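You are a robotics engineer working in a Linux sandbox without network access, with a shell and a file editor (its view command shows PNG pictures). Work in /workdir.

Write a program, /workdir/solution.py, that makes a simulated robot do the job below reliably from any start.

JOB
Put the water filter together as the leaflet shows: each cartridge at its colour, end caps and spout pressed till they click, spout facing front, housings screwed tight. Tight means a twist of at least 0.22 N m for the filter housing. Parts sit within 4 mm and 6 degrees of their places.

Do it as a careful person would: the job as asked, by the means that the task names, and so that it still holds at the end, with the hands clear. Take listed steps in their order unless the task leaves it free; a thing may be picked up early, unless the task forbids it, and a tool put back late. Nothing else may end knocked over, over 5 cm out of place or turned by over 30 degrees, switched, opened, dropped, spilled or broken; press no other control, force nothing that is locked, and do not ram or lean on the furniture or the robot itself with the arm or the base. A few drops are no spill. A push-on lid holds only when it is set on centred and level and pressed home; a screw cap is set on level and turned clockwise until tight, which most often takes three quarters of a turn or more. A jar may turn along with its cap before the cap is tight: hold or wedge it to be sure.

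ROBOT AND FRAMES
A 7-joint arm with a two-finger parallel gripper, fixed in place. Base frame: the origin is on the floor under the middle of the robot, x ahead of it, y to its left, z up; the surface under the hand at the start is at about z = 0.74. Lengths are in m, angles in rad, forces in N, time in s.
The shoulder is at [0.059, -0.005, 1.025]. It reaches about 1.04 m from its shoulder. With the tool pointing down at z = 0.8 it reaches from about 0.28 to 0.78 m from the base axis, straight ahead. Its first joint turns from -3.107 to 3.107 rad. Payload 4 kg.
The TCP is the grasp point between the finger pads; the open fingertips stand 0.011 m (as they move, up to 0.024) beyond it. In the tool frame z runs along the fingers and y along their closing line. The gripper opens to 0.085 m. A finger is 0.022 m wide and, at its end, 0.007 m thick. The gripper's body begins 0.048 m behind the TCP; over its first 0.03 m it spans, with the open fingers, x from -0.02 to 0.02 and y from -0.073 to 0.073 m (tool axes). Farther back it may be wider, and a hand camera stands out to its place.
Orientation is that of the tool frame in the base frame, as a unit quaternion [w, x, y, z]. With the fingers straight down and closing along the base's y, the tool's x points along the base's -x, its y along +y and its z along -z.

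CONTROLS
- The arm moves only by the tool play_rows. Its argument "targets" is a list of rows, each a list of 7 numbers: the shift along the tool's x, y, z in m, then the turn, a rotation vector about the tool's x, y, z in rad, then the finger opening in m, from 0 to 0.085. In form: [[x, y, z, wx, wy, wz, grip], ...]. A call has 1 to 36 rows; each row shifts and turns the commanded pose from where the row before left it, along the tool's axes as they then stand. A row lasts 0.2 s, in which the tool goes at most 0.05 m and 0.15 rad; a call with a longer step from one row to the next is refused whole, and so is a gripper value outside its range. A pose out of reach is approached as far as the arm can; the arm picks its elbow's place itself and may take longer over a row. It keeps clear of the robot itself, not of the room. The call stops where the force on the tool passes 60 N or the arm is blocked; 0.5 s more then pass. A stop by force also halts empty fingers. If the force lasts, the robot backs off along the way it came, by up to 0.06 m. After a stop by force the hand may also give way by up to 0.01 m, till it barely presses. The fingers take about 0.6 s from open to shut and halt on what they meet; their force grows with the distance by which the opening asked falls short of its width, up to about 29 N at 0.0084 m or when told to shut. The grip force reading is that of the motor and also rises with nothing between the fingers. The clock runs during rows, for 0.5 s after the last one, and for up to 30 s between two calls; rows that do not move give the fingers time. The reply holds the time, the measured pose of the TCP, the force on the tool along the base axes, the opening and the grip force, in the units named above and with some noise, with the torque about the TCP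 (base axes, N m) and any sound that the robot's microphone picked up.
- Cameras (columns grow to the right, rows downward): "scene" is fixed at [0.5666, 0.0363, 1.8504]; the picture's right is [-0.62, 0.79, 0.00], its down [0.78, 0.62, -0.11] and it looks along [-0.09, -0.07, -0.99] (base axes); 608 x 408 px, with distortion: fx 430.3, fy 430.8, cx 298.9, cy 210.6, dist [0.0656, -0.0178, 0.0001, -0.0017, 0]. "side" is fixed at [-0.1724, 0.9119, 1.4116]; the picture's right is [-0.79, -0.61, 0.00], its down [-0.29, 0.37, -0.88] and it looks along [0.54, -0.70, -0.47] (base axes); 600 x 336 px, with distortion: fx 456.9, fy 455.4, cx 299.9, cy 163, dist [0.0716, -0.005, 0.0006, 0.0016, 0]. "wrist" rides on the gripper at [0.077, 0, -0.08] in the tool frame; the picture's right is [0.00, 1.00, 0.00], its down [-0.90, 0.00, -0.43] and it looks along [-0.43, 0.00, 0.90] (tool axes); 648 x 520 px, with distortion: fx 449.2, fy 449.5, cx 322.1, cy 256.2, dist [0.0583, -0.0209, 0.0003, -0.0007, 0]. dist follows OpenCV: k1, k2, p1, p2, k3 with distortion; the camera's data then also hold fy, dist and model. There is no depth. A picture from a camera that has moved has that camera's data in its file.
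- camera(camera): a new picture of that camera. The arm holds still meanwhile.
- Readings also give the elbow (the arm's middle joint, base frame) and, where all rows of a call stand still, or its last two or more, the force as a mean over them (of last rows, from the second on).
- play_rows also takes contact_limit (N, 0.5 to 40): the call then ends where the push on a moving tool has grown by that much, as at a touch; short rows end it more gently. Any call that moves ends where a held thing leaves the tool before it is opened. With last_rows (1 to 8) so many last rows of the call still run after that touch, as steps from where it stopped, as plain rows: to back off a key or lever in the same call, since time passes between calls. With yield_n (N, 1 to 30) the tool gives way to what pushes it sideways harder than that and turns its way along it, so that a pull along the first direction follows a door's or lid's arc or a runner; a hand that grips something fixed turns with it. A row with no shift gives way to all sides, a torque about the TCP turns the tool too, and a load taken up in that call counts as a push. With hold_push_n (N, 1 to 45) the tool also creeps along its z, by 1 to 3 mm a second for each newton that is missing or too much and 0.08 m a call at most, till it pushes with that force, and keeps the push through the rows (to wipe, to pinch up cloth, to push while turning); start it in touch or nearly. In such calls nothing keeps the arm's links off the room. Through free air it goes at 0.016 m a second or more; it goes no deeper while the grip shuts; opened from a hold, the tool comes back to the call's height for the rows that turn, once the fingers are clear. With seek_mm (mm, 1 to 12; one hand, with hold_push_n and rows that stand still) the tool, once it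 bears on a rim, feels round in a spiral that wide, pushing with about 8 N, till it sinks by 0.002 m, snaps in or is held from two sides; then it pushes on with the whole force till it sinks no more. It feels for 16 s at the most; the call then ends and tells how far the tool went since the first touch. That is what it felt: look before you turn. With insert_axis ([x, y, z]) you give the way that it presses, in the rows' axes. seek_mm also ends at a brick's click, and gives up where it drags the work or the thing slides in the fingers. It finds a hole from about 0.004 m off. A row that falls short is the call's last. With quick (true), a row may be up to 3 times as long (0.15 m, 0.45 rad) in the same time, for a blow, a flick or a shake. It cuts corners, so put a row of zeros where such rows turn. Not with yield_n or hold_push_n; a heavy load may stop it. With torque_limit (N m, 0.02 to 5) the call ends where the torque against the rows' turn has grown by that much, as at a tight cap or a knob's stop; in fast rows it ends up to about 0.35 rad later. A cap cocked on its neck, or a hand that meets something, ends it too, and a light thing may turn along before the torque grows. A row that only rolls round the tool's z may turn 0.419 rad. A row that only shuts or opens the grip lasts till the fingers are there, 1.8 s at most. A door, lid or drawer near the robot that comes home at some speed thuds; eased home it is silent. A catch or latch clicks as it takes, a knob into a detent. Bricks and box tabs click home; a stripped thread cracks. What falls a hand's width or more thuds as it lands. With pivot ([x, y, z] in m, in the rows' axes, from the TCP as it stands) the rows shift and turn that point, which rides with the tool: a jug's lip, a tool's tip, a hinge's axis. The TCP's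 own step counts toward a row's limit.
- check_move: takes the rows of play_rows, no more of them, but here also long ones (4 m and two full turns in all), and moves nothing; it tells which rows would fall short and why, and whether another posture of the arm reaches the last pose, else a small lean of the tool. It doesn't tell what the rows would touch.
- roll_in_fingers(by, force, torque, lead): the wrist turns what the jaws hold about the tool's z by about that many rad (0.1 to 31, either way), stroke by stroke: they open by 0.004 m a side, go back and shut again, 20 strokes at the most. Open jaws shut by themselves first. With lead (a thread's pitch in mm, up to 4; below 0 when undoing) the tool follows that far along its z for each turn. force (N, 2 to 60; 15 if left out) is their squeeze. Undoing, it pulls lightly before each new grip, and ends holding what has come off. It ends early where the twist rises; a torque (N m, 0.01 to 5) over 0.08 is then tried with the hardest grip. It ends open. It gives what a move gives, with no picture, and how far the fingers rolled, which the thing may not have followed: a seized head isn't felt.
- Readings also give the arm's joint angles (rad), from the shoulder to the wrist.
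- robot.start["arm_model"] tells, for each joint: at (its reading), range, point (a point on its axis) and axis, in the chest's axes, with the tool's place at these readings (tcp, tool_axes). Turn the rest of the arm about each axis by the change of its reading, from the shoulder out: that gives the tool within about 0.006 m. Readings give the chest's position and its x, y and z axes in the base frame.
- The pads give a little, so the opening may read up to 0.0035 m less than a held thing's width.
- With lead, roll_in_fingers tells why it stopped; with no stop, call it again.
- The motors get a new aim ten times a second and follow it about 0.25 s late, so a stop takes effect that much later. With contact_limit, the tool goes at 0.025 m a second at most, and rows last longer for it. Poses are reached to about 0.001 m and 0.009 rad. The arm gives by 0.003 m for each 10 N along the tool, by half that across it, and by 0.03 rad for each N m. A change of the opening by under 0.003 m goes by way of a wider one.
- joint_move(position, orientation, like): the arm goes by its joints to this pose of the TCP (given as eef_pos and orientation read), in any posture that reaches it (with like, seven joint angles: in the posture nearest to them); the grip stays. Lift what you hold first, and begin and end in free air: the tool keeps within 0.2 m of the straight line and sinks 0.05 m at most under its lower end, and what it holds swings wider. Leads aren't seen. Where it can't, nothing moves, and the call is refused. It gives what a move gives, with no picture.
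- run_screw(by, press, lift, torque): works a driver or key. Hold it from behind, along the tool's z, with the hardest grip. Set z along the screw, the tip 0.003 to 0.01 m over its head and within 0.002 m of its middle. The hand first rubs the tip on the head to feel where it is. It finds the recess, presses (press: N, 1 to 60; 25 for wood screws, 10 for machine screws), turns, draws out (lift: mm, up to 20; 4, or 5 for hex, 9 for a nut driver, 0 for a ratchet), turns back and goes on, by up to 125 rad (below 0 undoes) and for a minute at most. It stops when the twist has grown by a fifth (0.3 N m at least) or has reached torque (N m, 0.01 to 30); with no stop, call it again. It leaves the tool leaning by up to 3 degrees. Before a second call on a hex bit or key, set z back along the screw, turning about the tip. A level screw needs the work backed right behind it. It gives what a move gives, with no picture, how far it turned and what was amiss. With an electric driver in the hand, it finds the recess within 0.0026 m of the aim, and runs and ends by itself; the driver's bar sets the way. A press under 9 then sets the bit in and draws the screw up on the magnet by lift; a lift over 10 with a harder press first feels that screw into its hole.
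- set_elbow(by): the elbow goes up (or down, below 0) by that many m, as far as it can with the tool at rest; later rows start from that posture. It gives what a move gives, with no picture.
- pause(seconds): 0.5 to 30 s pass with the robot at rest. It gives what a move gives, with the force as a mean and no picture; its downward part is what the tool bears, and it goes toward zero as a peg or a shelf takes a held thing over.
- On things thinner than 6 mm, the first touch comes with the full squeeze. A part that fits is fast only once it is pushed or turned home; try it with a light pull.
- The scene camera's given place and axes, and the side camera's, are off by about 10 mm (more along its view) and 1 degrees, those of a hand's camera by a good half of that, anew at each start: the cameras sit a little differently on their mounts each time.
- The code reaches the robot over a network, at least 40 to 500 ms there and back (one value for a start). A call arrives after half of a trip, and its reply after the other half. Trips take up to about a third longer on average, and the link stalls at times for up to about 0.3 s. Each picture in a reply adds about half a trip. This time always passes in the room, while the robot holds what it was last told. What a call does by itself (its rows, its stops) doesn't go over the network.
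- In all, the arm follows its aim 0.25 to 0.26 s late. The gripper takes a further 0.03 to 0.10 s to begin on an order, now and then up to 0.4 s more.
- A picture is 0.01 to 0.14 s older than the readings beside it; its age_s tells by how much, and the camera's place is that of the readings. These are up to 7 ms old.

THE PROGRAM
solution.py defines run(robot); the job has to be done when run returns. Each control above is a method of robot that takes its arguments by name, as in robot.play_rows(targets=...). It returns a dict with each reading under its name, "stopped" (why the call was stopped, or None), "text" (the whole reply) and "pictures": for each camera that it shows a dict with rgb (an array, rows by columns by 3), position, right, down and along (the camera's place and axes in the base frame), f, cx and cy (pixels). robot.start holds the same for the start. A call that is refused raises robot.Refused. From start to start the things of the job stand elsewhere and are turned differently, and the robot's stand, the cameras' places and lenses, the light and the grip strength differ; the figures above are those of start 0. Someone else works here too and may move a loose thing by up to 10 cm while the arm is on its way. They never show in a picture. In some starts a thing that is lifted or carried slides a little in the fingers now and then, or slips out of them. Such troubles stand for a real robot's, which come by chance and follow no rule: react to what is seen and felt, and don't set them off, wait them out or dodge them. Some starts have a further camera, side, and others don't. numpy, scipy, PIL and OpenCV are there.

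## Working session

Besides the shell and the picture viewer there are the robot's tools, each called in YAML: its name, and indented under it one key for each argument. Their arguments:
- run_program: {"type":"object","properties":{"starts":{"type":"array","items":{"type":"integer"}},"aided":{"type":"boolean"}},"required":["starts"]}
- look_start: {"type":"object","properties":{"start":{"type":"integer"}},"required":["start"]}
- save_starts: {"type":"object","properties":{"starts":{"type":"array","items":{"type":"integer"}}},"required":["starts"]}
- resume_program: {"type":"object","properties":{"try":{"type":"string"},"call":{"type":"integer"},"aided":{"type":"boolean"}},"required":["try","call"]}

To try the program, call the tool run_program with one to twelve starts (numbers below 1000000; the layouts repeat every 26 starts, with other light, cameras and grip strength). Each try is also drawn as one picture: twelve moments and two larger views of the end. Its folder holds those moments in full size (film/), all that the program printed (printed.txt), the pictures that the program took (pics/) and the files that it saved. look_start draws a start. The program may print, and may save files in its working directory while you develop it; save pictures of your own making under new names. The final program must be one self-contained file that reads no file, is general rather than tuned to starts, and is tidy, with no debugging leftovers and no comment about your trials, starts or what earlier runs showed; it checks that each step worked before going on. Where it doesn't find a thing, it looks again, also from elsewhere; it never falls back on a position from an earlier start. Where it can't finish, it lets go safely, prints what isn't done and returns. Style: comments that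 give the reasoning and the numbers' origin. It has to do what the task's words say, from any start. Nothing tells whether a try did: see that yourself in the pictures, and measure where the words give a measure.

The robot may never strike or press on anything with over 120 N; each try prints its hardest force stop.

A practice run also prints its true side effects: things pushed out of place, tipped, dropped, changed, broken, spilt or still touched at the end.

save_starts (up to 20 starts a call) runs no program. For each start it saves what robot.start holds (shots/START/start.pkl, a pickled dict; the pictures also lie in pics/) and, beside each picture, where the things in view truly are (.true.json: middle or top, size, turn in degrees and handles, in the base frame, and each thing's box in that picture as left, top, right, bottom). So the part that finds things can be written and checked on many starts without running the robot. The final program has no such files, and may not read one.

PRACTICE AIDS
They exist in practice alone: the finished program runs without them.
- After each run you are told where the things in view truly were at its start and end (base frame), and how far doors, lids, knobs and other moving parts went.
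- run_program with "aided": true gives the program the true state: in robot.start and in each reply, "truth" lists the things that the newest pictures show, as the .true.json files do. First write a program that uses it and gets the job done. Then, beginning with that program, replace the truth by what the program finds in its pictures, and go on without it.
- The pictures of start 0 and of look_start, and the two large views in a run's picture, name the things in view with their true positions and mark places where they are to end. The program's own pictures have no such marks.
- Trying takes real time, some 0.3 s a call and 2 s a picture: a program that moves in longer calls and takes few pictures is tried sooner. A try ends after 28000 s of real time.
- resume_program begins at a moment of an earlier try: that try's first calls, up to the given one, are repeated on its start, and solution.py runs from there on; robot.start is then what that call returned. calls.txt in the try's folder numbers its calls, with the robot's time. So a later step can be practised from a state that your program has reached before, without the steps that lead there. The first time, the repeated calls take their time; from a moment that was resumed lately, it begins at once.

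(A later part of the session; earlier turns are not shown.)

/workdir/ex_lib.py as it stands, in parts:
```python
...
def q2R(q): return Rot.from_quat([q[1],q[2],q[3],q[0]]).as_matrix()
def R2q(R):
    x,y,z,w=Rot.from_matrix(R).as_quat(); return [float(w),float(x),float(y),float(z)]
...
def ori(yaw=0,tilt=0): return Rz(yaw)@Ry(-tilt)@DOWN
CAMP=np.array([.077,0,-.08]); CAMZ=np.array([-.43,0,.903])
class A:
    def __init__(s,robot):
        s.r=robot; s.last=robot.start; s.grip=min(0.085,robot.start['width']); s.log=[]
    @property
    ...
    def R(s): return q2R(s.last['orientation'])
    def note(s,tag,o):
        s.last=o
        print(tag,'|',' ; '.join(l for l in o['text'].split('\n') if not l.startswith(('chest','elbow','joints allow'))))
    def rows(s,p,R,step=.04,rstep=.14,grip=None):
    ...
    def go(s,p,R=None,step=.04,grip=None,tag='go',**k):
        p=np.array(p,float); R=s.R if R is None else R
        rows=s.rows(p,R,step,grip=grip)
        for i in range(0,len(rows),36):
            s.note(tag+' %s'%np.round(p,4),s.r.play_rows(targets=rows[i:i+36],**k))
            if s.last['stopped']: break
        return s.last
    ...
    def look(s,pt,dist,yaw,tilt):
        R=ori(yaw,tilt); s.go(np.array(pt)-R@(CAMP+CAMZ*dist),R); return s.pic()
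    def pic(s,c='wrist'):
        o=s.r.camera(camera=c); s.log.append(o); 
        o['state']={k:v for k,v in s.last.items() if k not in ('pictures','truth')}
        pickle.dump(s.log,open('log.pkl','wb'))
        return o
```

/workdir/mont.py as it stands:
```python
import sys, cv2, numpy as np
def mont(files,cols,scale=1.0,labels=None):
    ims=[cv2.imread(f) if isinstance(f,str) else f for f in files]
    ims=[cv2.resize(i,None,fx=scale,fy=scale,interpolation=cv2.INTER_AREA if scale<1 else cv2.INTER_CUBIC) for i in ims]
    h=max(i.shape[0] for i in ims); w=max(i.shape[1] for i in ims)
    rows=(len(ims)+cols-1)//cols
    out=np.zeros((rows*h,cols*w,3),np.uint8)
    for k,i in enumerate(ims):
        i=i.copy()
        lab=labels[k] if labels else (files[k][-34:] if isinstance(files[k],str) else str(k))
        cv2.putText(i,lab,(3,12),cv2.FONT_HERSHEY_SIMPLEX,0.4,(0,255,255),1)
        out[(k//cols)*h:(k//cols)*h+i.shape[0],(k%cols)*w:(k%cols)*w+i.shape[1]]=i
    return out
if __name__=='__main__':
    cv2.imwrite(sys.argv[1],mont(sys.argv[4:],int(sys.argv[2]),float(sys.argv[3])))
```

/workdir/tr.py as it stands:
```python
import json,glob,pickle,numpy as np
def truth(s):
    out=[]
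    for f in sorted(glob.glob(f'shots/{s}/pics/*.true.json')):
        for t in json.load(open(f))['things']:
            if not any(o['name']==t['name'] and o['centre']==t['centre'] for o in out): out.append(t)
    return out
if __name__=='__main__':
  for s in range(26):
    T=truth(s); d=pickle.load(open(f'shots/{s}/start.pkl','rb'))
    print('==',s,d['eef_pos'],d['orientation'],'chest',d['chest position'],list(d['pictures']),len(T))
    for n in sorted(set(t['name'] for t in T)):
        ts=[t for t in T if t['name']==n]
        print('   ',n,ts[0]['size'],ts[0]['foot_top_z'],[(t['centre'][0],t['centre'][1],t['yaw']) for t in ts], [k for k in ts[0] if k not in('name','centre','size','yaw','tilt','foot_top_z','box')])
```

View /workdir/v/a.png

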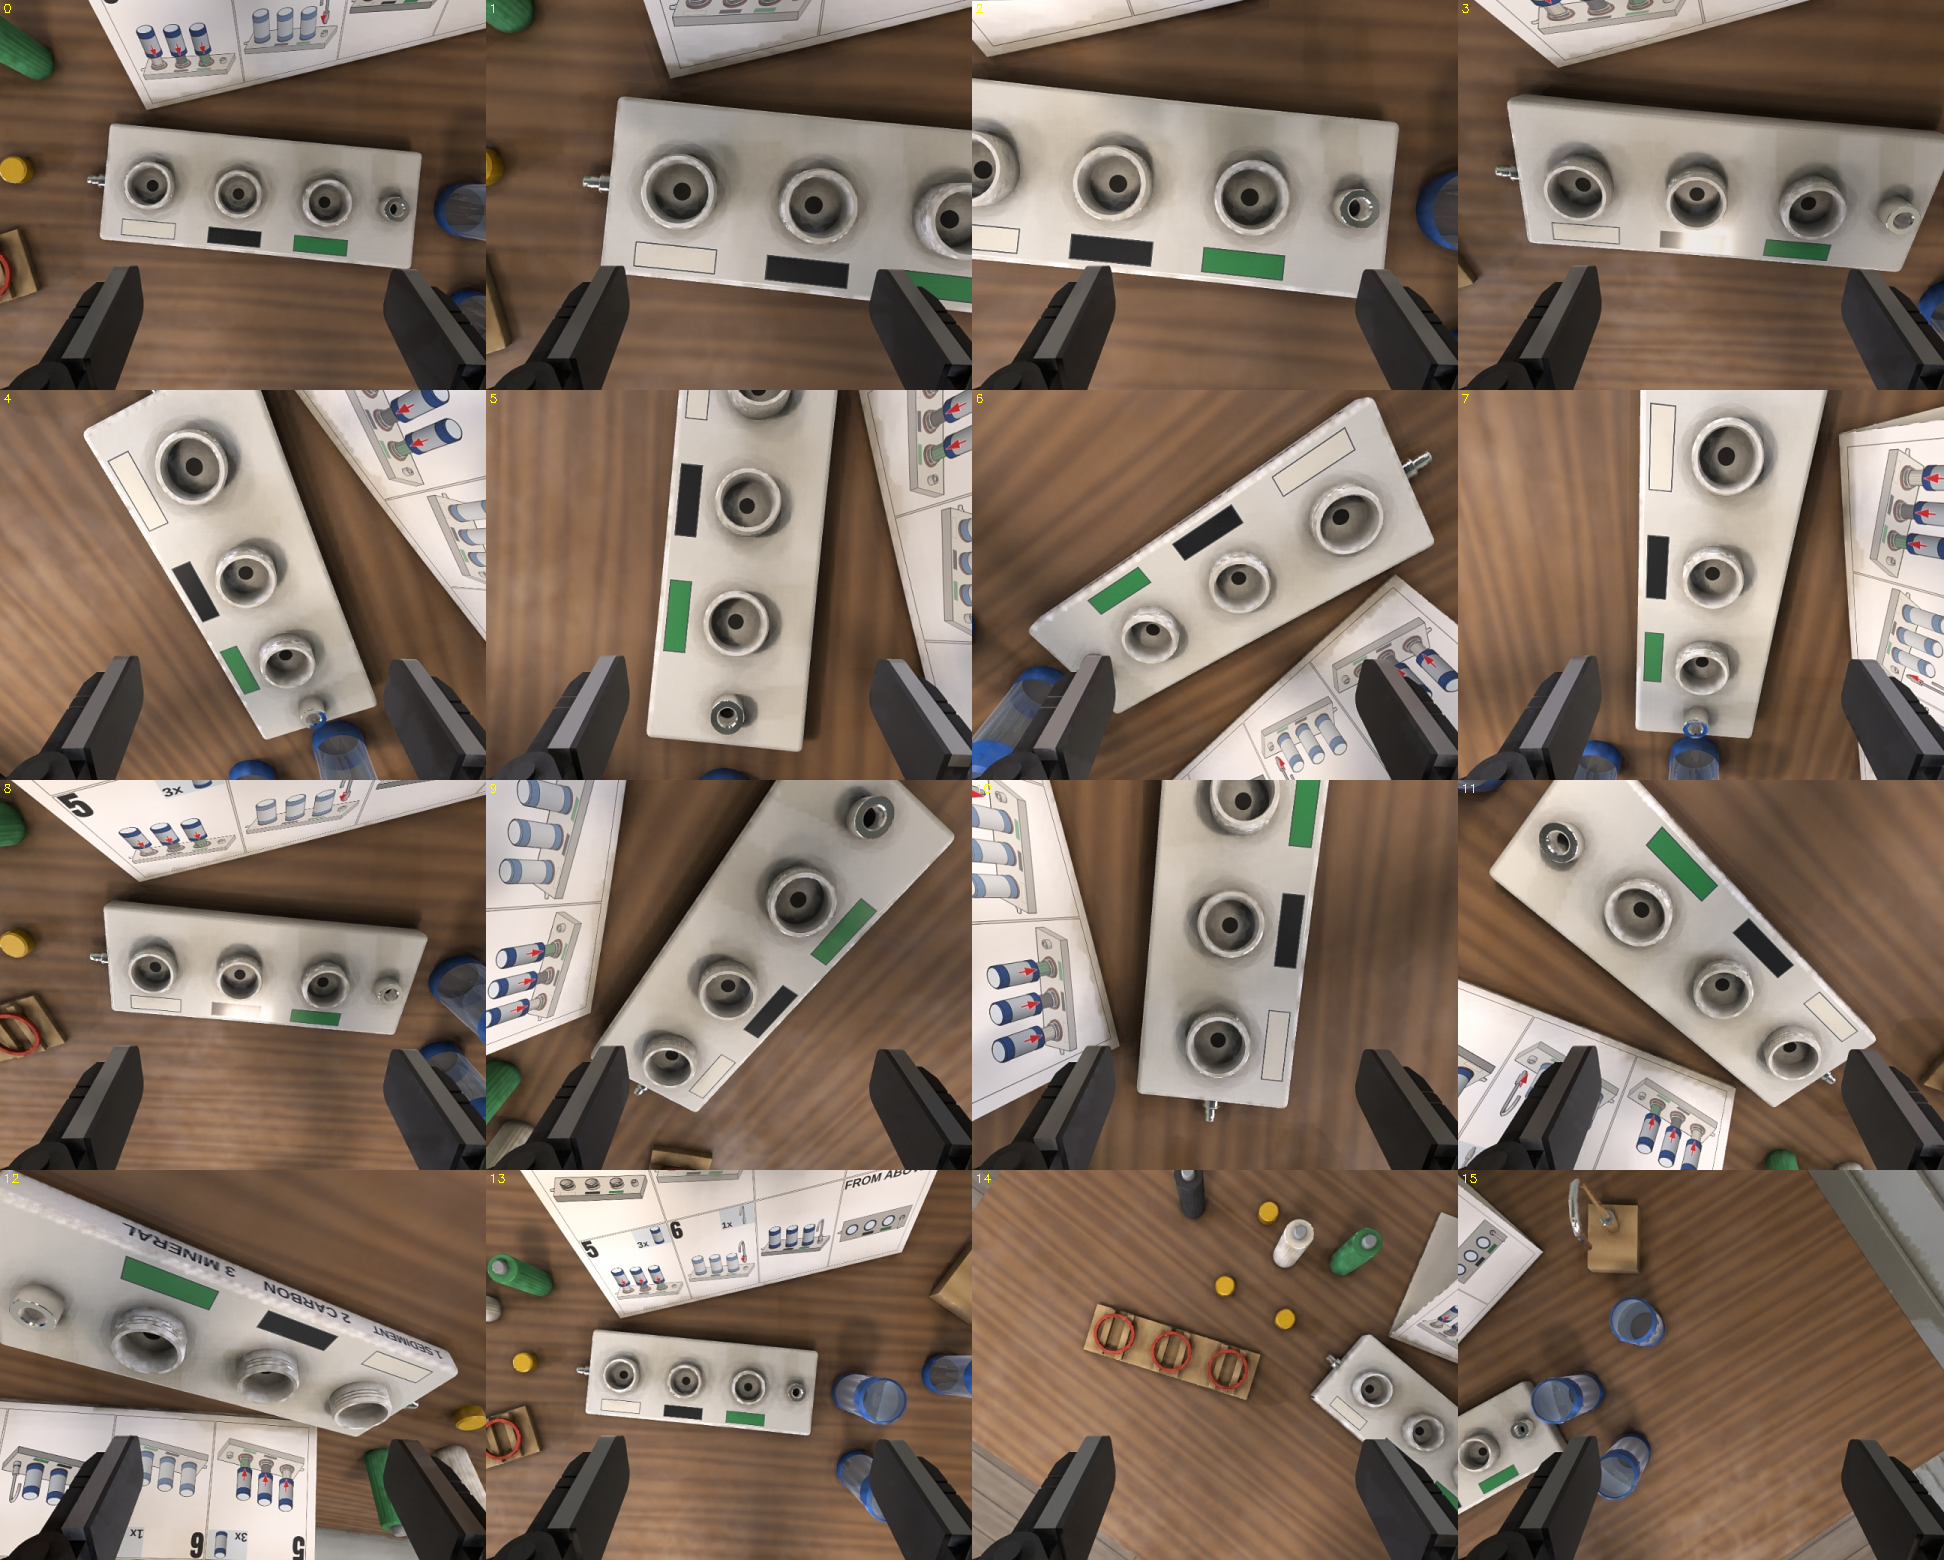

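```bash
cd /workdir; python3 - <<'E'
import cv2,pickle,numpy as np
from mont import mont
from ex_lib import *
L=pickle.load(open('runs/005_start1/log.pkl','rb'))
np.set_printoptions(precision=2,suppress=True,linewidth=200)
for o in L[::2]:
    p=o['pictures']['wrist']; s=o['state']; R=q2R(s['orientation']); Rc=np.array([p['right'],p['down'],p['along']]).T
    print(1000*(p['position']-R@CAMP-np.array(s['eef_pos'])), s['joint angles'])
a=L[5]['pictures']['wrist']['rgb'][120:320,270:560,::-1]
b=L[-2]['pictures']['wrist']['rgb'][20:220,250:560,::-1]
cv2.imwrite('v/a.png',mont([a,b],2,3))
E
```

```text
[ 0.6   0.65 -0.4 ] [0.012, 0.304, 0.021, 1.321, -0.005, 1.518, 0.01]
[ 0.45  0.53 -0.02] [0.169, 0.195, 0.012, 1.88, 0.112, 0.641, -0.239]
[ 0.05 -0.03 -0.12] [0.408, 0.428, 0.126, 2.021, 0.264, 0.286, -0.541]
[ 0.25 -0.34 -0.59] [-0.117, 0.384, -0.133, 2.114, 0.206, 0.215, -0.183]
[-0.1   0.62 -0.8 ] [0.028, 0.681, -0.14, 1.281, 0.096, 1.185, -0.182]
[ 1.    0.05 -0.38] [-0.049, 0.679, -0.398, 1.311, 0.267, 1.201, 0.688]
[ 1.13  0.17 -0.7 ] [-0.716, 0.817, -0.787, 1.403, 0.113, 1.143, 1.621]
[ 0.22  0.59 -0.52] [-0.3, 0.684, -0.817, 1.485, 0.522, 1.208, 1.85]
[ 0.92  0.43 -0.12] [-0.14, 0.675, -0.578, 1.375, 0.372, 1.197, 1.096]
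[ 0.3   0.53 -0.6 ] [0.019, 0.735, -0.178, 0.918, 0.117, 1.496, -0.164]
[ 0.16  0.5  -0.11] [0.063, 0.627, 0.037, 1.344, -0.023, 1.175, -1.068]
[ 0.69 -0.27 -0.67] [0.585, 0.744, 0.302, 1.264, 0.134, 1.279, -1.962]
[0.81 0.4  0.29] [0.332, 0.538, 0.421, 1.548, -0.236, 1.105, -2.309]
[ 0.6   0.66 -0.33] [-0.01, 0.307, 0.068, 2.217, -0.75, 0.293, -2.028]
[ 0.51  0.58 -0.1 ] [0.38, 0.201, -0.393, 1.463, 0.152, 1.061, -0.183]
```

View /workdir/v/a.png

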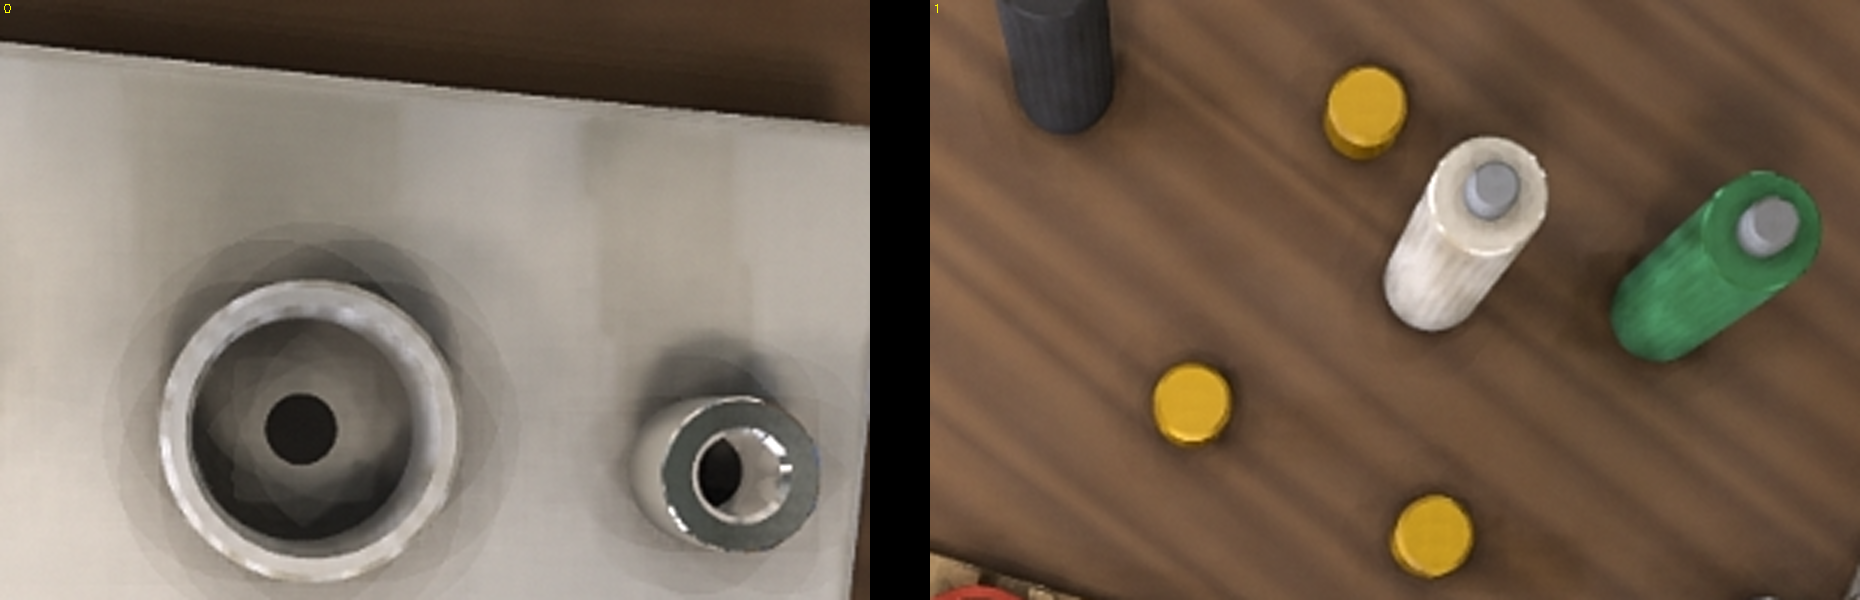

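```bash
cd /workdir; mkdir -p src; cat > src/a_geo.py <<'E'
import numpy as np
import cv2
from scipy import ndimage
from scipy.optimize import least_squares
from scipy.spatial.transform import Rotation

RAD = np.pi / 180
UP = np.array([0.0, 0.0, 1.0])


def rot(vector):
    return Rotation.from_rotvec(vector).as_matrix()


def rotvec(matrix):
    return Rotation.from_matrix(matrix).as_rotvec()


def rot_z(angle):
    c, s = np.cos(angle), np.sin(angle)
    return np.array([[c, -s, 0], [s, c, 0], [0, 0, 1.0]])


def unit(v):
    return v / np.maximum(np.linalg.norm(v, axis=-1, keepdims=True), 1e-12)


def wrap(angle):
    return (angle + np.pi) % (2 * np.pi) - np.pi


class View:
    def __init__(self, picture):
        self.rgb = np.asarray(picture["rgb"], np.float32)
        self.size = np.array(self.rgb.shape[1::-1])
        self.focal = np.array([picture["f"], picture.get("fy", picture["f"])])
        self.centre = np.array([picture["cx"], picture["cy"]])
        self.dist = np.asarray(picture.get("dist", np.zeros(5)), float)
        axes = np.array([picture["right"], picture["down"], picture["along"]]).T
        self.given_axes = Rotation.from_matrix(axes).as_matrix()
        self.given_place = np.array(picture["position"], float)
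        self.correct(np.zeros(6))

    def correct(self, mount):
        self.place = self.given_place + self.given_axes @ mount[:3]
        self.axes = self.given_axes @ rot(mount[3:6])

    def project(self, points):
        q = (np.asarray(points) - self.place) @ self.axes
        depth = np.maximum(q[..., 2], 1e-3)
        x, y = np.clip(q[..., 0] / depth, -1.5, 1.5), np.clip(q[..., 1] / depth, -1.5, 1.5)
        k1, k2, p1, p2, k3 = self.dist
        r2 = x * x + y * y
        gain = 1 + r2 * (k1 + r2 * (k2 + r2 * k3))
        u = x * gain + 2 * p1 * x * y + p2 * (r2 + 2 * x * x)
        v = y * gain + p1 * (r2 + 2 * y * y) + 2 * p2 * x * y
        return np.stack([u, v], -1) * self.focal + self.centre

    def rays(self, pixels):
        pixels = np.asarray(pixels, float)
        flat = ((pixels - self.centre) / self.focal).reshape(-1, 1, 2)
        flat = cv2.undistortPoints(flat, np.eye(3), self.dist).reshape(pixels.shape)
        return np.concatenate([flat, np.ones_like(flat[..., :1])], -1) @ self.axes.T

    def on_plane(self, pixels, z):
        rays = self.rays(pixels)
        return self.place + rays * ((z - self.place[2]) / rays[..., 2])[..., None]


def sample(image, pixels):
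    pixels = np.asarray(pixels, np.float32)
    return cv2.remap(image, pixels[..., 0], pixels[..., 1], cv2.INTER_LINEAR, borderMode=cv2.BORDER_REPLICATE)
E
python3 - <<'E'
import pickle,sys
sys.path.insert(0,'src')
from a_geo import *
from mont import mont
L=pickle.load(open('runs/005_start1/log.pkl','rb'))
out=[]
for k in (1,):
    v=View(L[k]['pictures']['wrist'])
    X,Y=np.meshgrid(np.arange(-.2,.2,.00025),np.arange(.08,-.08,-.00025))
    P=np.stack([X,Y,0*X+.77],-1)@rot_z(-95*RAD).T+[.576,.058,0]
    im=sample(v.rgb,v.project(P))[...,::-1].astype(np.uint8).copy()
    for x in range(-200,200,20):
        cv2.line(im,((x+200)*4,0),((x+200)*4,640),(0,0,255),1); cv2.putText(im,str(x),((x+200)*4+2,630),0,.4,(0,255,255))
    for y in range(-80,80,20):
        cv2.line(im,(0,(80-y)*4),(1600,(80-y)*4),(0,0,255),1); cv2.putText(im,str(y),(2,(80-y)*4-2),0,.4,(0,255,255))
    out.append(im)
cv2.imwrite('v/a.png',np.vstack(out))
E
```

```text
(no output)
```

View /workdir/v/a.png

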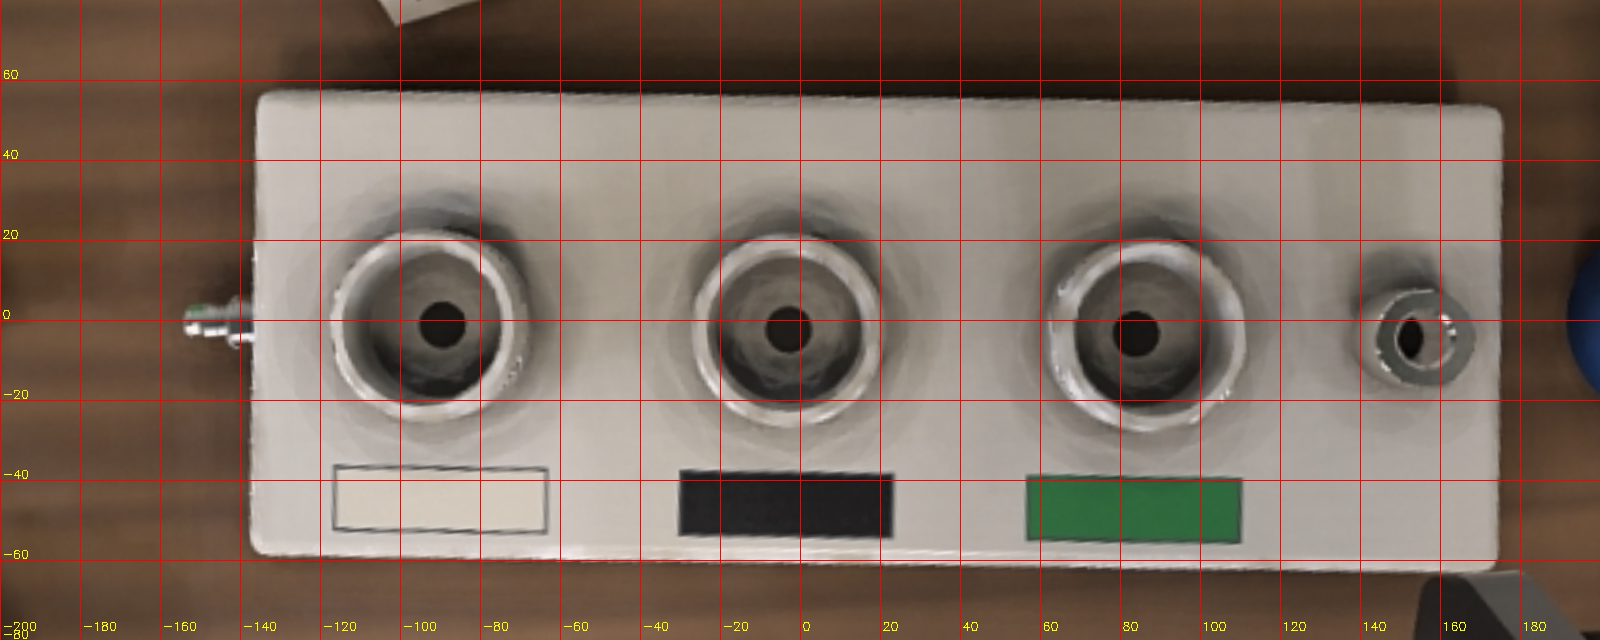

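```bash
cd /workdir; cat > cal1.py <<'E'
import pickle,sys
sys.path.insert(0,'src')
from a_geo import *
from ex_lib import q2R,CAMP
from mont import mont
np.set_printoptions(precision=3,suppress=True,linewidth=200)
L=pickle.load(open('runs/005_start1/log.pkl','rb'))
L=L[2:27:2]
mode=sys.argv[1]
V=[]
Rm=np.array([[0,1,0],[-.903,0,-.4296],[-.4296,0,.903]]).T
for o in L:
    v=View(o['pictures']['wrist'])
    if mode=='eef':
        R=q2R(o['state']['orientation']); v.given_place=np.array(o['state']['eef_pos'])+R@CAMP; v.given_axes=Rotation.from_matrix(R@Rm).as_matrix()
    v.g=v.rgb.max(2); V.append(v)
names='x y yaw zp s rh zh lw lh ly lx bias'.split()
x0=np.array([.576,.061,-95.5*RAD,.765,.09,.006,.765,.028,.0085,-.045,0,0]+[0]*6+[0]*4)
def model(x):
    P=[];T=[];K=[]
    s,rh,zh,lw,lh,ly,lx=x[4:11]
    for i in (-1,0,1):
        a=np.arange(24)*2*np.pi/24
        P.append(np.c_[i*s+rh*np.cos(a),rh*np.sin(a),0*a+zh]); T.append(np.c_[np.cos(a),np.sin(a),0*a]); K+= [0]*24
        for n,half,k in (((1,0),lh,4),((-1,0),lh,4),((0,1),lw,10),((0,-1),lw,10)):
            t=np.linspace(-.75,.75,k)*half; n=np.array(n); e=.0004*(i==-1)
            p=np.array([i*s+lx,ly])+n*[lw-e,lh-e]+t[:,None]*np.array([-n[1],n[0]])
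            P.append(np.c_[p,0*t+x[3]]); T.append(np.tile([*n,0],(k,1))); K+=[1+(i==-1)]*k
    R=rot_z(x[2]); return np.vstack(P)@R.T+[x[0],x[1],0], np.vstack(T)@R.T,np.array(K)
x=x0.copy()
for reach in (20,14,10,6,3,2,2):
    P,N,K=model(x); obs=[]
    for v in V:
        v.correct(x[12:18]); u=v.project(P); t=unit(v.project(P+1e-4*np.cross(UP,N))-u); n=np.c_[-t[:,1],t[:,0]]
        n*=np.sign(((v.project(P+1e-4*N)-u)*n).sum(1))[:,None]
        ts=np.arange(-reach-3,reach+3.01,.25)
        pr=sample(v.g,u[:,None]+ts[None,:,None]*n[:,None])
        g=ndimage.gaussian_filter1d(pr,3,order=1,axis=1)*4
        g2=ndimage.gaussian_filter1d(pr,4,order=2,axis=1)*16*1.5
        g[K==2]=g2[K==2]; g[:,:12]=0; g[:,-12:]=0
        i=g.argmax(1); r=np.arange(len(i)); i=np.clip(i,1,len(ts)-2)
        a,b,c=g[r,i-1],g[r,i],g[r,i+1]; off=ts[i]+.25*np.clip(.5*(a-c)/(a-2*b+c-1e-9),-.5,.5)
        ok=(b>10)&(u>5).all(1)&(u<v.size-5).all(1)
        obs.append((ok,u+off[:,None]*n,n))
    def res(x,split=False):
        P,_,K=model(x); out=[]
        for v,(ok,e,n) in zip(V,obs):
            v.correct(x[12:18]); v.focal=np.array([449.2,449.5])*(1+x[18]); v.centre=np.array([322.1,256.2])+x[19:21]*100; v.dist[0]=.0583+x[21]
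            out.append((((v.project(P)-e)*n).sum(1)+x[11]*(K<2))[ok])
        if split: return out
        w=1e4 if (reach>4 or 'intr' not in sys.argv) else 1
        return np.concatenate(out+[(x-x0)[3:11]*(3000 if reach>8 else 1),x[18:]*w])
    x=least_squares(res,x,loss='soft_l1' if reach>8 else 'cauchy',f_scale=max(.3,reach/8),x_scale='jac').x
print(dict(zip(names,(x[:12]*1000).round(2).tolist())),'mount',x[12:15]*1000,x[15:18]/RAD,x[18:])
print([ (len(r),round(float(np.median(abs(r))),2)) for r in res(x,True)])
pickle.dump(x,open('cal_%s.pkl'%mode,'wb'))
# per-view shift of the base
for v,(ok,e,n) in zip(V,obs):
    P,_,K=model(x)
    f=lambda d:(((v.project(P+d)-e)*n).sum(1)+x[11]*(K<2))[ok]
    print(least_squares(f,np.zeros(3),loss='cauchy',f_scale=.3,x_scale=1e-3).x*1000,end=' ')
print()
E
python3 cal1.py cam; python3 cal1.py eef; python3 cal1.py cam intr
```

```text
{'x': 577.32, 'y': 70.07, 'yaw': -1660.82, 'zp': 767.71, 's': 88.05, 'rh': 5.94, 'zh': 767.99, 'lw': 27.37, 'lh': 8.41, 'ly': -44.46, 'lx': 0.01, 'bias': -44.41} mount [-7.225 -2.002 -3.269] [ 0.256 -0.306 -0.606] [ 0. -0. -0.  0.]
[(156, 0.15), (141, 0.15), (136, 0.12), (138, 0.23), (156, 0.22), (119, 0.18), (156, 0.11), (156, 0.1), (138, 0.08), (156, 0.12), (149, 0.14), (156, 0.09), (127, 0.17)]
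[0.103 0.125 0.01 ] [-0.038 -0.025  0.276] [ 0.069 -0.038  0.012] [-0.03   0.016  0.311] [ 0.079 -0.034 -0.269] [-0.122 -0.11   0.066] [-0.047 -0.005 -0.111] [ 0.039 -0.055 -0.161] [ 0.137 -0.03   0.214] [-0.063  0.068  0.041] [ 0.107 -0.02  -0.002] [ 0.011  0.07  -0.057] [ 0.155  0.056 -0.221] 
{'x': 577.28, 'y': 69.74, 'yaw': -1659.97, 'zp': 768.68, 's': 87.85, 'rh': 5.92, 'zh': 769.29, 'lw': 27.31, 'lh': 8.39, 'ly': -44.48, 'lx': 0.15, 'bias': -43.05} mount [-7.721 -1.765 -3.647] [ 0.207 -0.159 -0.659] [-0.  0. -0.  0.]
[(156, 0.14), (142, 0.19), (136, 0.34), (138, 0.63), (156, 0.38), (120, 0.4), (156, 0.57), (156, 0.62), (138, 0.18), (156, 0.13), (149, 1.55), (156, 0.28), (122, 0.67)]
[ 0.109 -0.058 -0.023] [0.052 0.28  0.286] [ 0.067  0.244 -0.016] [ 0.263 -0.794  0.881] [-0.044 -0.328 -0.059] [-0.227  0.108  0.626] [ 0.113 -0.319  0.402] [ 0.507 -0.048 -0.292] [0.448 0.186 0.776] [0.061 0.038 0.144] [-0.712  0.838  0.492] [-0.062 -0.166 -0.446] [-0.406 -0.699  0.023] 
{'x': 577.32, 'y': 70.08, 'yaw': -1660.79, 'zp': 767.73, 's': 88.07, 'rh': 5.94, 'zh': 768.02, 'lw': 27.38, 'lh': 8.42, 'ly': -44.46, 'lx': 0.01, 'bias': -50.88} mount [-7.299 -2.035 -3.36 ] [ 0.375 -0.352 -0.607] [-0.    -0.005 -0.011  0.002]
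[(156, 0.12), (141, 0.12), (136, 0.12), (138, 0.23), (156, 0.22), (119, 0.17), (156, 0.1), (156, 0.1), (138, 0.09), (156, 0.12), (149, 0.14), (156, 0.09), (127, 0.15)]
[ 0.059  0.1   -0.054] [-0.061 -0.02   0.037] [ 0.061 -0.02  -0.021] [-0.069  0.022  0.258] [ 0.108  0.007 -0.167] [-0.106 -0.114  0.204] [-0.03  -0.007 -0.109] [ 0.055 -0.008 -0.066] [ 0.076 -0.059  0.176] [-0.1    0.079 -0.016] [ 0.11  -0.043  0.042] [ 0.032  0.065 -0.104] [ 0.14   0.02  -0.199] 
```

```bash
cd /workdir
cat > col1.py <<'E'
import pickle,sys
sys.path.insert(0,'src')
from a_geo import *
from ex_lib import q2R,CAMP
from tr import truth
np.set_printoptions(precision=2,suppress=True,linewidth=220)
A=[];B=[]
for s in range(26):
    d=pickle.load(open(f'shots/{s}/start.pkl','rb')); v=View(d['pictures']['wrist'])
    R=q2R(d['orientation']); A.append(R.T@(v.place-d['eef_pos'])); B.append(R.T@v.axes)
    im=v.rgb[:300].reshape(-1,3); l=np.log(im+4); c=np.c_[l[:,0]-l[:,1],l[:,2]-l[:,1]]
    m=(c[:,0]-c[:,1]>.25); w=np.median(im[m],0)
    pad=np.median(v.rgb[395:405,105:125].reshape(-1,3),0)
    noise=np.median(abs(v.rgb-cv2.medianBlur(v.rgb,3))[:300]) 
    print(s,w,np.log(w[[0,2]]/w[1]),np.percentile(c[m]-np.median(c[m],0),[10,90],axis=0).T.ravel(),pad,round(float(np.std((v.rgb-cv2.GaussianBlur(v.rgb,(0,0),1))[400:440,300:340,1])),1))
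np.set_printoptions(precision=5)
print(np.mean(A,0),np.std(A,0)); print(np.mean(B,0))
L=pickle.load(open('runs/005_start1/log.pkl','rb'))
np.set_printoptions(precision=2)
for o in L[::3]:
    im=np.float32(o['pictures']['wrist']['rgb']).reshape(-1,3); l=np.log(im+4); c=np.c_[l[:,0]-l[:,1],l[:,2]-l[:,1]]
    m=(c[:,0]-c[:,1]>.25); w=np.median(im[m],0); print(w,np.log(w[[0,2]]/w[1]),im.mean(0))
E
python3 col1.py
```

```text
0 [133.  96.  68.] [ 0.33 -0.34] [-0.02  0.02 -0.04  0.04] [56. 50. 44.] 6.0
1 [107.  80.  60.] [ 0.29 -0.29] [-0.03  0.04 -0.07  0.05] [54. 51. 51.] 11.5
2 [111.  89.  65.] [ 0.22 -0.31] [-0.04  0.02 -0.04  0.04] [124.5 126.  122. ] 3.7
3 [125.  93.  64.] [ 0.3  -0.37] [-0.02  0.02 -0.04  0.04] [100.5  95.5  88. ] 3.0
4 [122.  92.  66.] [ 0.28 -0.33] [-0.03  0.02 -0.04  0.04] [60. 57. 54.] 3.8
5 [101.  80.  61.] [ 0.23 -0.27] [-0.04  0.03 -0.05  0.05] [42. 43. 43.] 1.6
6 [115.  91.  64.] [ 0.23 -0.35] [-0.02  0.02 -0.04  0.04] [83.5 85.5 82.5] 0.7
7 [141. 108.  78.] [ 0.27 -0.33] [-0.02  0.02 -0.04  0.04] [129. 126. 120.] 0.8
8 [127. 100.  74.] [ 0.24 -0.3 ] [-0.02  0.02 -0.04  0.04] [159. 158. 152.] 0.8
9 [105.  79.  57.] [ 0.28 -0.33] [-0.02  0.02 -0.04  0.04] [123. 118. 112.] 3.2
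10 [139. 110.  81.] [ 0.23 -0.31] [-0.02  0.02 -0.03  0.03] [58. 57. 55.] 1.0
11 [133. 101.  75.] [ 0.28 -0.3 ] [-0.03  0.02 -0.04  0.05] [145. 139. 137.] 1.4
12 [108.  83.  58.] [ 0.26 -0.36] [-0.06  0.02 -0.04  0.05] [38. 36. 32.] 3.6
13 [99. 72. 48.] [ 0.32 -0.41] [-0.03  0.02 -0.05  0.05] [42. 38. 32.] 2.3
14 [105.  79.  56.] [ 0.28 -0.34] [-0.04  0.03 -0.04  0.05] [44. 41. 39.] 2.9
15 [143. 104.  73.] [ 0.32 -0.35] [-0.02  0.02 -0.04  0.04] [41. 37. 34.] 0.8
16 [125.  91.  62.] [ 0.32 -0.38] [-0.03  0.02 -0.04  0.05] [137. 130. 118.] 1.6
17 [127.  97.  70.] [ 0.27 -0.33] [-0.03  0.02 -0.05  0.04] [61. 57. 53.] 2.3
18 [96. 79. 60.] [ 0.19 -0.28] [-0.02  0.02 -0.04  0.04] [193.  194.5 186.5] 4.3
19 [111.  90.  66.] [ 0.21 -0.31] [-0.03  0.02 -0.05  0.04] [137. 141. 136.] 2.4
20 [91. 76. 61.] [ 0.18 -0.22] [-0.02  0.02 -0.04  0.04] [52.  54.5 55. ] 7.7
21 [114.  86.  63.] [ 0.28 -0.31] [-0.03  0.02 -0.04  0.04] [125. 122. 119.] 1.4
22 [107.  76.  54.] [ 0.34 -0.34] [-0.02  0.02 -0.04  0.04] [52. 45. 40.] 3.7
23 [123.  95.  69.] [ 0.26 -0.32] [-0.03  0.02 -0.04  0.05] [140. 138. 133.] 1.7
24 [129.  94.  69.] [ 0.32 -0.31] [-0.03  0.02 -0.05  0.04] [58. 53. 50.] 0.7
25 [109.  77.  52.] [ 0.35 -0.39] [-0.02  0.02 -0.04  0.05] [156. 138. 125.] 10.3
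[ 0.07694  0.00017 -0.07984] [0.0005  0.00046 0.00015]
[[-0.00013 -0.90273 -0.4302 ]
 [ 1.      -0.00019  0.00009]
 [-0.00016 -0.4302   0.90273]]
[125.  95.  73.] [ 0.27 -0.26] [116.22  97.83  84.12]
[95. 72. 54.] [ 0.28 -0.29] [110.25  96.98  85.23]
[91. 68. 49.] [ 0.29 -0.33] [120.81 106.97  94.36]
[125.  95.  72.] [ 0.27 -0.28] [142.41 125.01 111.64]
[127.  97.  76.] [ 0.27 -0.24] [142.41 124.33 109.23]
[129.  98.  75.] [ 0.27 -0.27] [146.87 128.74 114.88]
[113.  86.  66.] [ 0.27 -0.26] [130.17 112.65  98.88]
[104.  79.  61.] [ 0.27 -0.26] [130.71 116.29 104.77]
[96. 72. 53.] [ 0.29 -0.31] [121.11 107.44  96.22]
[115.  86.  65.] [ 0.29 -0.28] [134.67 117.13 102.97]
```

```bash
cd /workdir; cat > col2.py <<'E'
import pickle,sys
sys.path.insert(0,'src')
from a_geo import *
from tr import truth
import collections,json
np.set_printoptions(precision=2,suppress=True,linewidth=220)
D=collections.defaultdict(list)
for s in range(26):
    d=pickle.load(open(f'shots/{s}/start.pkl','rb')); v=View(d['pictures']['wrist'])
    im=v.rgb[:300].reshape(-1,3); l=np.log(im+4); c=np.c_[l[:,0]-l[:,1],l[:,2]-l[:,1]]
    m=(c[:,0]-c[:,1]>.25); w=np.median(im[m],0)
    n=cv2.GaussianBlur(v.rgb,(0,0),.8)/w*[1.31,1,.75]; l=np.log(n+.04); F=np.dstack([l[...,0]-l[...,1],l[...,2]-l[...,1],n[...,1]])
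    wood=np.hypot(F[...,0]-.26,F[...,1]+.27)<.14
    for t in json.load(open(f'shots/{s}/pics/000_wrist.true.json'))['things']:
        x0,y0,x1,y1=t['box']
        if y1>520 or x0<=0 or x1>=647 or y0<=0 or (y1>320 and (x0<190 or x1>450)): continue
        k=ndimage.binary_erosion(~wood[y0:y1,x0:x1],iterations=2 if 'gasket' not in t['name'] else 1)
        if k.sum()>20: D[t['name']].append(np.percentile(F[y0:y1,x0:x1][k],[10,50,90],axis=0).T.ravel())
for k,a in D.items():
    a=np.array(a); print(k,len(a)); print('  min',a.min(0)); print('  med',np.median(a,0)); print('  max',a.max(0))
E
python3 col2.py
```

```text
Traceback (most recent call last):
  File "/workdir/col2.py", line 15, in <module>
    x0,y0,x1,y1=t['box']
                ~^^^^^^^
KeyError: 'box'
```

```bash
cd /workdir; sed -i "s/        x0,y0,x1,y1=t\['box'\]/        if 'box' not in t: continue\n        x0,y0,x1,y1=t['box']/" col2.py; python3 col2.py
```

```text
filter housing 15
  min [-0.57 -0.1  -0.02 -0.03  0.06  0.46  0.56  0.76  0.97]
  med [-0.52 -0.07  0.01  0.01  0.11  0.52  0.78  0.98  1.2 ]
  max [-0.36 -0.06  0.04  0.05  0.18  0.57  0.99  1.23  1.5 ]
housing gasket 30
  min [ 0.38  0.81  0.91 -0.55 -0.36 -0.32  0.29  0.44  0.51]
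  med [ 0.63  0.87  0.94 -0.43 -0.3  -0.26  0.4   0.64  0.73]
  max [ 0.69  0.9   0.98 -0.35 -0.26 -0.22  0.56  0.72  0.88]
sediment cartridge 4
  min [ 0.02  0.04  0.05 -0.15 -0.08 -0.05  1.23  1.63  1.89]
  med [ 0.02  0.05  0.06 -0.12 -0.07 -0.04  1.24  1.71  2.16]
  max [ 0.03  0.06  0.08 -0.1  -0.06 -0.03  1.25  1.87  2.4 ]
mineral cartridge 6
  min [-0.64 -0.61 -0.24 -0.48 -0.44 -0.2   0.77  1.07  1.25]
  med [-0.62 -0.59 -0.23 -0.46 -0.43 -0.18  0.89  1.17  1.36]
  max [-0.6  -0.57 -0.1  -0.45 -0.42 -0.1   0.99  1.26  1.61]
cartridge end cap 28
  min [ 0.21  0.22  0.28 -2.06 -1.57 -1.14  0.47  1.1   1.2 ]
  med [ 0.23  0.24  0.29 -1.68 -1.45 -1.    0.87  1.66  1.69]
  max [ 0.24  0.25  0.33 -1.49 -1.27 -0.85  1.21  1.95  1.97]
gasket rest 3
  min [ 0.57  0.87  0.95 -0.47 -0.33 -0.28  0.35  0.62  0.72]
  med [ 0.64  0.87  0.95 -0.47 -0.3  -0.26  0.39  0.65  0.73]
  max [ 0.65  0.89  0.96 -0.46 -0.29 -0.24  0.41  0.65  0.75]
spout block 1
  min [-0.01  0.    0.19 -0.41 -0.05 -0.02  0.67  1.14  1.42]
  med [-0.01  0.    0.19 -0.41 -0.05 -0.02  0.67  1.14  1.42]
  max [-0.01  0.    0.19 -0.41 -0.05 -0.02  0.67  1.14  1.42]
```

```bash
cd /workdir
sed -i "s/        print(tag,'|',/        print(tag,'|',file=s.f,flush=True,end=' '); print(file=s.f,flush=True,end='\\\\n',*[/; s/'joints allow'))))/'joints allow')))])/; s/s.log=\[\]/s.log=[]; s.f=open('log.txt','w')/" ex_lib.py; grep -n "print" ex_lib.py
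cat ex_lib.py > solution.py; cat >> solution.py <<'E'
def run(robot):
    a=A(robot); d=np.radians
    a.go([.5,0,1.1])
    a.note('jm',robot.joint_move(position=[.5,0,1.1],orientation=R2q(ori(0,0)),like=[0,.4,0,1.3,0,1.4,0]))
    a.go([.55,.25,1.05],ori(d(20),d(20)))
    for yaw,tilt,dist in ((25,30,.22),(25,70,.26),(110,-15,.24),(-50,-15,.26)):
        a.look([.66,.33,.79],dist,d(yaw),d(tilt)); a.go(a.p*[1,1,0]+[0,0,1.0])
    for yaw,tilt,dist in ((25,25,.2),(25,-20,.2),(110,-15,.2)):
        a.look([.466,.413,.76],dist,d(yaw),d(tilt)); a.go(a.p*[1,1,0]+[0,0,.95])
    a.go([.5,.1,1.05],ori(0,0))
    for yaw,tilt,dist in ((0,25,.2),(-60,-20,.25),(-10,65,.27),(60,-20,.25)):
        a.look([.561,-.17,.81],dist+.03,d(yaw),d(tilt)); a.go(a.p*[1,1,0]+[0,0,1.05])
    a.go([.55,-.3,1.1],ori(d(-30),d(30)))
    for yaw,tilt,dist in ((-36,35,.27),(-36,70,.29),(-80,65,.29),(0,65,.29),(-126,-20,.27),(-126,-35,.27)):
        a.look([.712,-.33,.85],dist,d(yaw),d(tilt)); a.go(a.p*[1,1,0]+[0,0,1.08])
    a.go([.5,-.2,1.1],ori(d(-30),0))
    a.go([.43,.08,1.0],ori(0,0))
    for g in (0,.028,.04,.056,.07,.085):
        a.go([.43,.08,.785],ori(0,0),grip=g); a.go([.43,.08,.775],ori(0,0))
        a.go([.43,.08,.74],step=.002,contact_limit=3)
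        a.note('pause',robot.pause(seconds=.5)); a.pic()
    a.pic('side'); a.go([.43,.08,.9])
E
```

```text
20:        print(tag,'|',file=s.f,flush=True,end=' '); print(file=s.f,flush=True,end='\n',*[' ; '.join(l for l in o['text'].split('\n') if not l.startswith(('chest','elbow','joints allow')))])
```

run_program:
  starts: [1]
  aided: true

```text
start 1: the program ran to its end; ended at 145 s after 90 calls; force stops 0; side effects: none; picture: runs/006_start1/film.png
truly, at the start (base frame, m): water filter base middle [0.576, 0.058, 0.763], turned -95.0 degrees; housing gasket middle [0.44, 0.494, 0.758], turned -72.0 degrees; sediment cartridge middle [0.678, 0.361, 0.786], turned -88.0 degrees; housing gasket middle [0.466, 0.413, 0.758], turned -72.0 degrees; carbon cartridge middle [0.658, 0.513, 0.786], turned -98.0 degrees; housing gasket middle [0.493, 0.332, 0.758], turned -72.0 degrees; mineral cartridge middle [0.717, 0.287, 0.786], turned -117.0 degrees; cartridge end cap middle [0.712, 0.416, 0.747], turned -95.0 degrees; filter housing middle [0.447, -0.178, 0.795], turned -80.0 degrees; cartridge end cap middle [0.589, 0.406, 0.747], turned -104.0 degrees; filter housing middle [0.589, -0.3, 0.795], turned -71.0 degrees; cartridge end cap middle [0.601, 0.307, 0.747], turned -99.0 degrees; filter housing middle [0.561, -0.17, 0.795], turned -120.0 degrees; filter spout middle [0.707, -0.327, 0.831], turned -126.0 degrees; water filter leaflet middle [0.81, -0.012, 0.873], turned -77.0 degrees; spout block middle [0.719, -0.336, 0.752], turned -126.0 degrees
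truly, at the end (base frame, m): water filter base middle [0.576, 0.058, 0.763], turned -95.0 degrees; housing gasket middle [0.44, 0.494, 0.758], turned -72.0 degrees; sediment cartridge middle [0.678, 0.361, 0.786], turned -88.0 degrees; housing gasket middle [0.466, 0.413, 0.758], turned -72.0 degrees; carbon cartridge middle [0.658, 0.513, 0.786], turned -98.0 degrees; housing gasket middle [0.493, 0.332, 0.758], turned -72.0 degrees; mineral cartridge middle [0.717, 0.287, 0.786], turned -117.0 degrees; cartridge end cap middle [0.712, 0.416, 0.747], turned -95.0 degrees; filter housing middle [0.447, -0.178, 0.795], turned -80.0 degrees; cartridge end cap middle [0.589, 0.406, 0.747], turned -104.0 degrees; filter housing middle [0.589, -0.3, 0.795], turned -71.0 degrees; cartridge end cap middle [0.601, 0.307, 0.747], turned -99.0 degrees; filter housing middle [0.561, -0.17, 0.795], turned -120.0 degrees; filter spout middle [0.707, -0.327, 0.831], turned -126.0 degrees; gasket rest middle [0.466, 0.413, 0.748], turned -72.0 degrees; water filter leaflet middle [0.81, -0.012, 0.873], turned -77.0 degrees
```

```bash
cd /workdir; grep -A1 "0.08 0.74\]" runs/006_start1/log.txt | sed 's/orientation.*force: \[/f [/; s/moment.*joint angles: \[[^]]*\]//' | cut -c1-260; python3 - <<'E'
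import cv2,pickle,numpy as np
from mont import mont
from ex_lib import *
L=pickle.load(open('runs/006_start1/log.pkl','rb'))
for o in L[17:23]:
    p=o['pictures']['wrist']; Rc=np.array([p['right'],p['down'],p['along']]).T
    Rm=np.array([[0,1,0],[-.9027,0,-.4302],[-.4302,0,.9027]]).T
    R=Rc@Rm.T; print(o['state']['width'],(p['position']-R@CAMP).round(4),R[:,2].round(4),o['state']['force'])
cv2.imwrite('v/a.png',mont([o['pictures']['wrist']['rgb'][40:440,124:524,::-1] for o in L[:15]],5,.95))
cv2.imwrite('v/b.png',mont([o['pictures']['wrist']['rgb'][...,::-1] for o in L[15:18]+L[18:19]+L[20:21]+L[22:23]],3,1))
E
```

```text
go [0.43 0.08 0.74] | time_s: 108.5 ; eef_pos: [0.4302, 0.08, 0.7639] ; f [-0.4, -0.8, 0.0] ;  ; stopped in row 8: the force on the tool changed by as much as was asked; the commanded pose now lies on the row's line, as far along as the tool got
pause | time_s: 109.7 ; eef_pos: [0.4302, 0.0802, 0.7639] ; f [0.17, 0.3, -0.13] ; 
--
go [0.43 0.08 0.74] | time_s: 114.0 ; eef_pos: [0.4306, 0.08, 0.7635] ; f [-0.3, -1.0, -0.2] ;  ; stopped in row 8: the force on the tool changed by as much as was asked; the commanded pose now lies on the row's line, as far along as the tool got
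pause | time_s: 115.1 ; eef_pos: [0.4305, 0.0802, 0.7635] ; f [-0.2, 0.02, 0.28] ; 
--
go [0.43 0.08 0.74] | time_s: 120.2 ; eef_pos: [0.4305, 0.0799, 0.7625] ; f [-0.6, -0.2, 0.4] ;  ; stopped in row 9: the force on the tool changed by as much as was asked; the commanded pose now lies on the row's line, as far along as the tool got
pause | time_s: 121.3 ; eef_pos: [0.4306, 0.08, 0.7625] ; f [-0.01, 0.06, 0.42] ; 
--
go [0.43 0.08 0.74] | time_s: 127.1 ; eef_pos: [0.4303, 0.0807, 0.7599] ; f [-0.4, 1.1, 0.5] ;  ; stopped in row 10: the force on the tool changed by as much as was asked; the commanded pose now lies on the row's line, as far along as the tool got
pause | time_s: 128.3 ; eef_pos: [0.4304, 0.0806, 0.7599] ; f [0.05, 0.1, 0.21] ; 
--
go [0.43 0.08 0.74] | time_s: 133.8 ; eef_pos: [0.4298, 0.0801, 0.7564] ; f [0.4, -0.3, 0.7] ;  ; stopped in row 11: the force on the tool changed by as much as was asked; the commanded pose now lies on the row's line, as far along as the tool got
pause | time_s: 135.0 ; eef_pos: [0.4298, 0.0803, 0.7564] ; f [0.29, -0.28, 0.27] ; 
--
go [0.43 0.08 0.74] | time_s: 141.3 ; eef_pos: [0.4296, 0.0806, 0.7508] ; f [-0.2, 1.2, 1.0] ;  ; stopped in row 15: the force on the tool changed by as much as was asked; the commanded pose now lies on the row's line, as far along as the tool got
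pause | time_s: 142.5 ; eef_pos: [0.4297, 0.0806, 0.7509] ; f [-0.18, 0.15, 0.58] ; 
0.0001 [0.4304 0.0807 0.7639] [-0.0022  0.0054 -0.9999] [-0.3, -0.1, -0.3]
0.0281 [0.431  0.0806 0.7636] [-0.0017 -0.0021 -1.    ] [0.3, 0.2, 0.4]
0.04 [0.4308 0.0804 0.7623] [-0.0013 -0.002  -1.    ] [0.2, 0.1, 0.2]
0.0557 [0.4308 0.0811 0.7598] [-0.0015  0.0035 -1.    ] [0.1, -0.5, 0.4]
0.0702 [0.43   0.0807 0.7561] [-5.0e-04  2.3e-03 -1.0e+00] [-0.4, 0.3, -0.2]
0.0851 [0.43   0.0807 0.7507] [-7.000e-04  1.300e-03 -9.999e-01] [-0.4, 0.5, -0.2]
```

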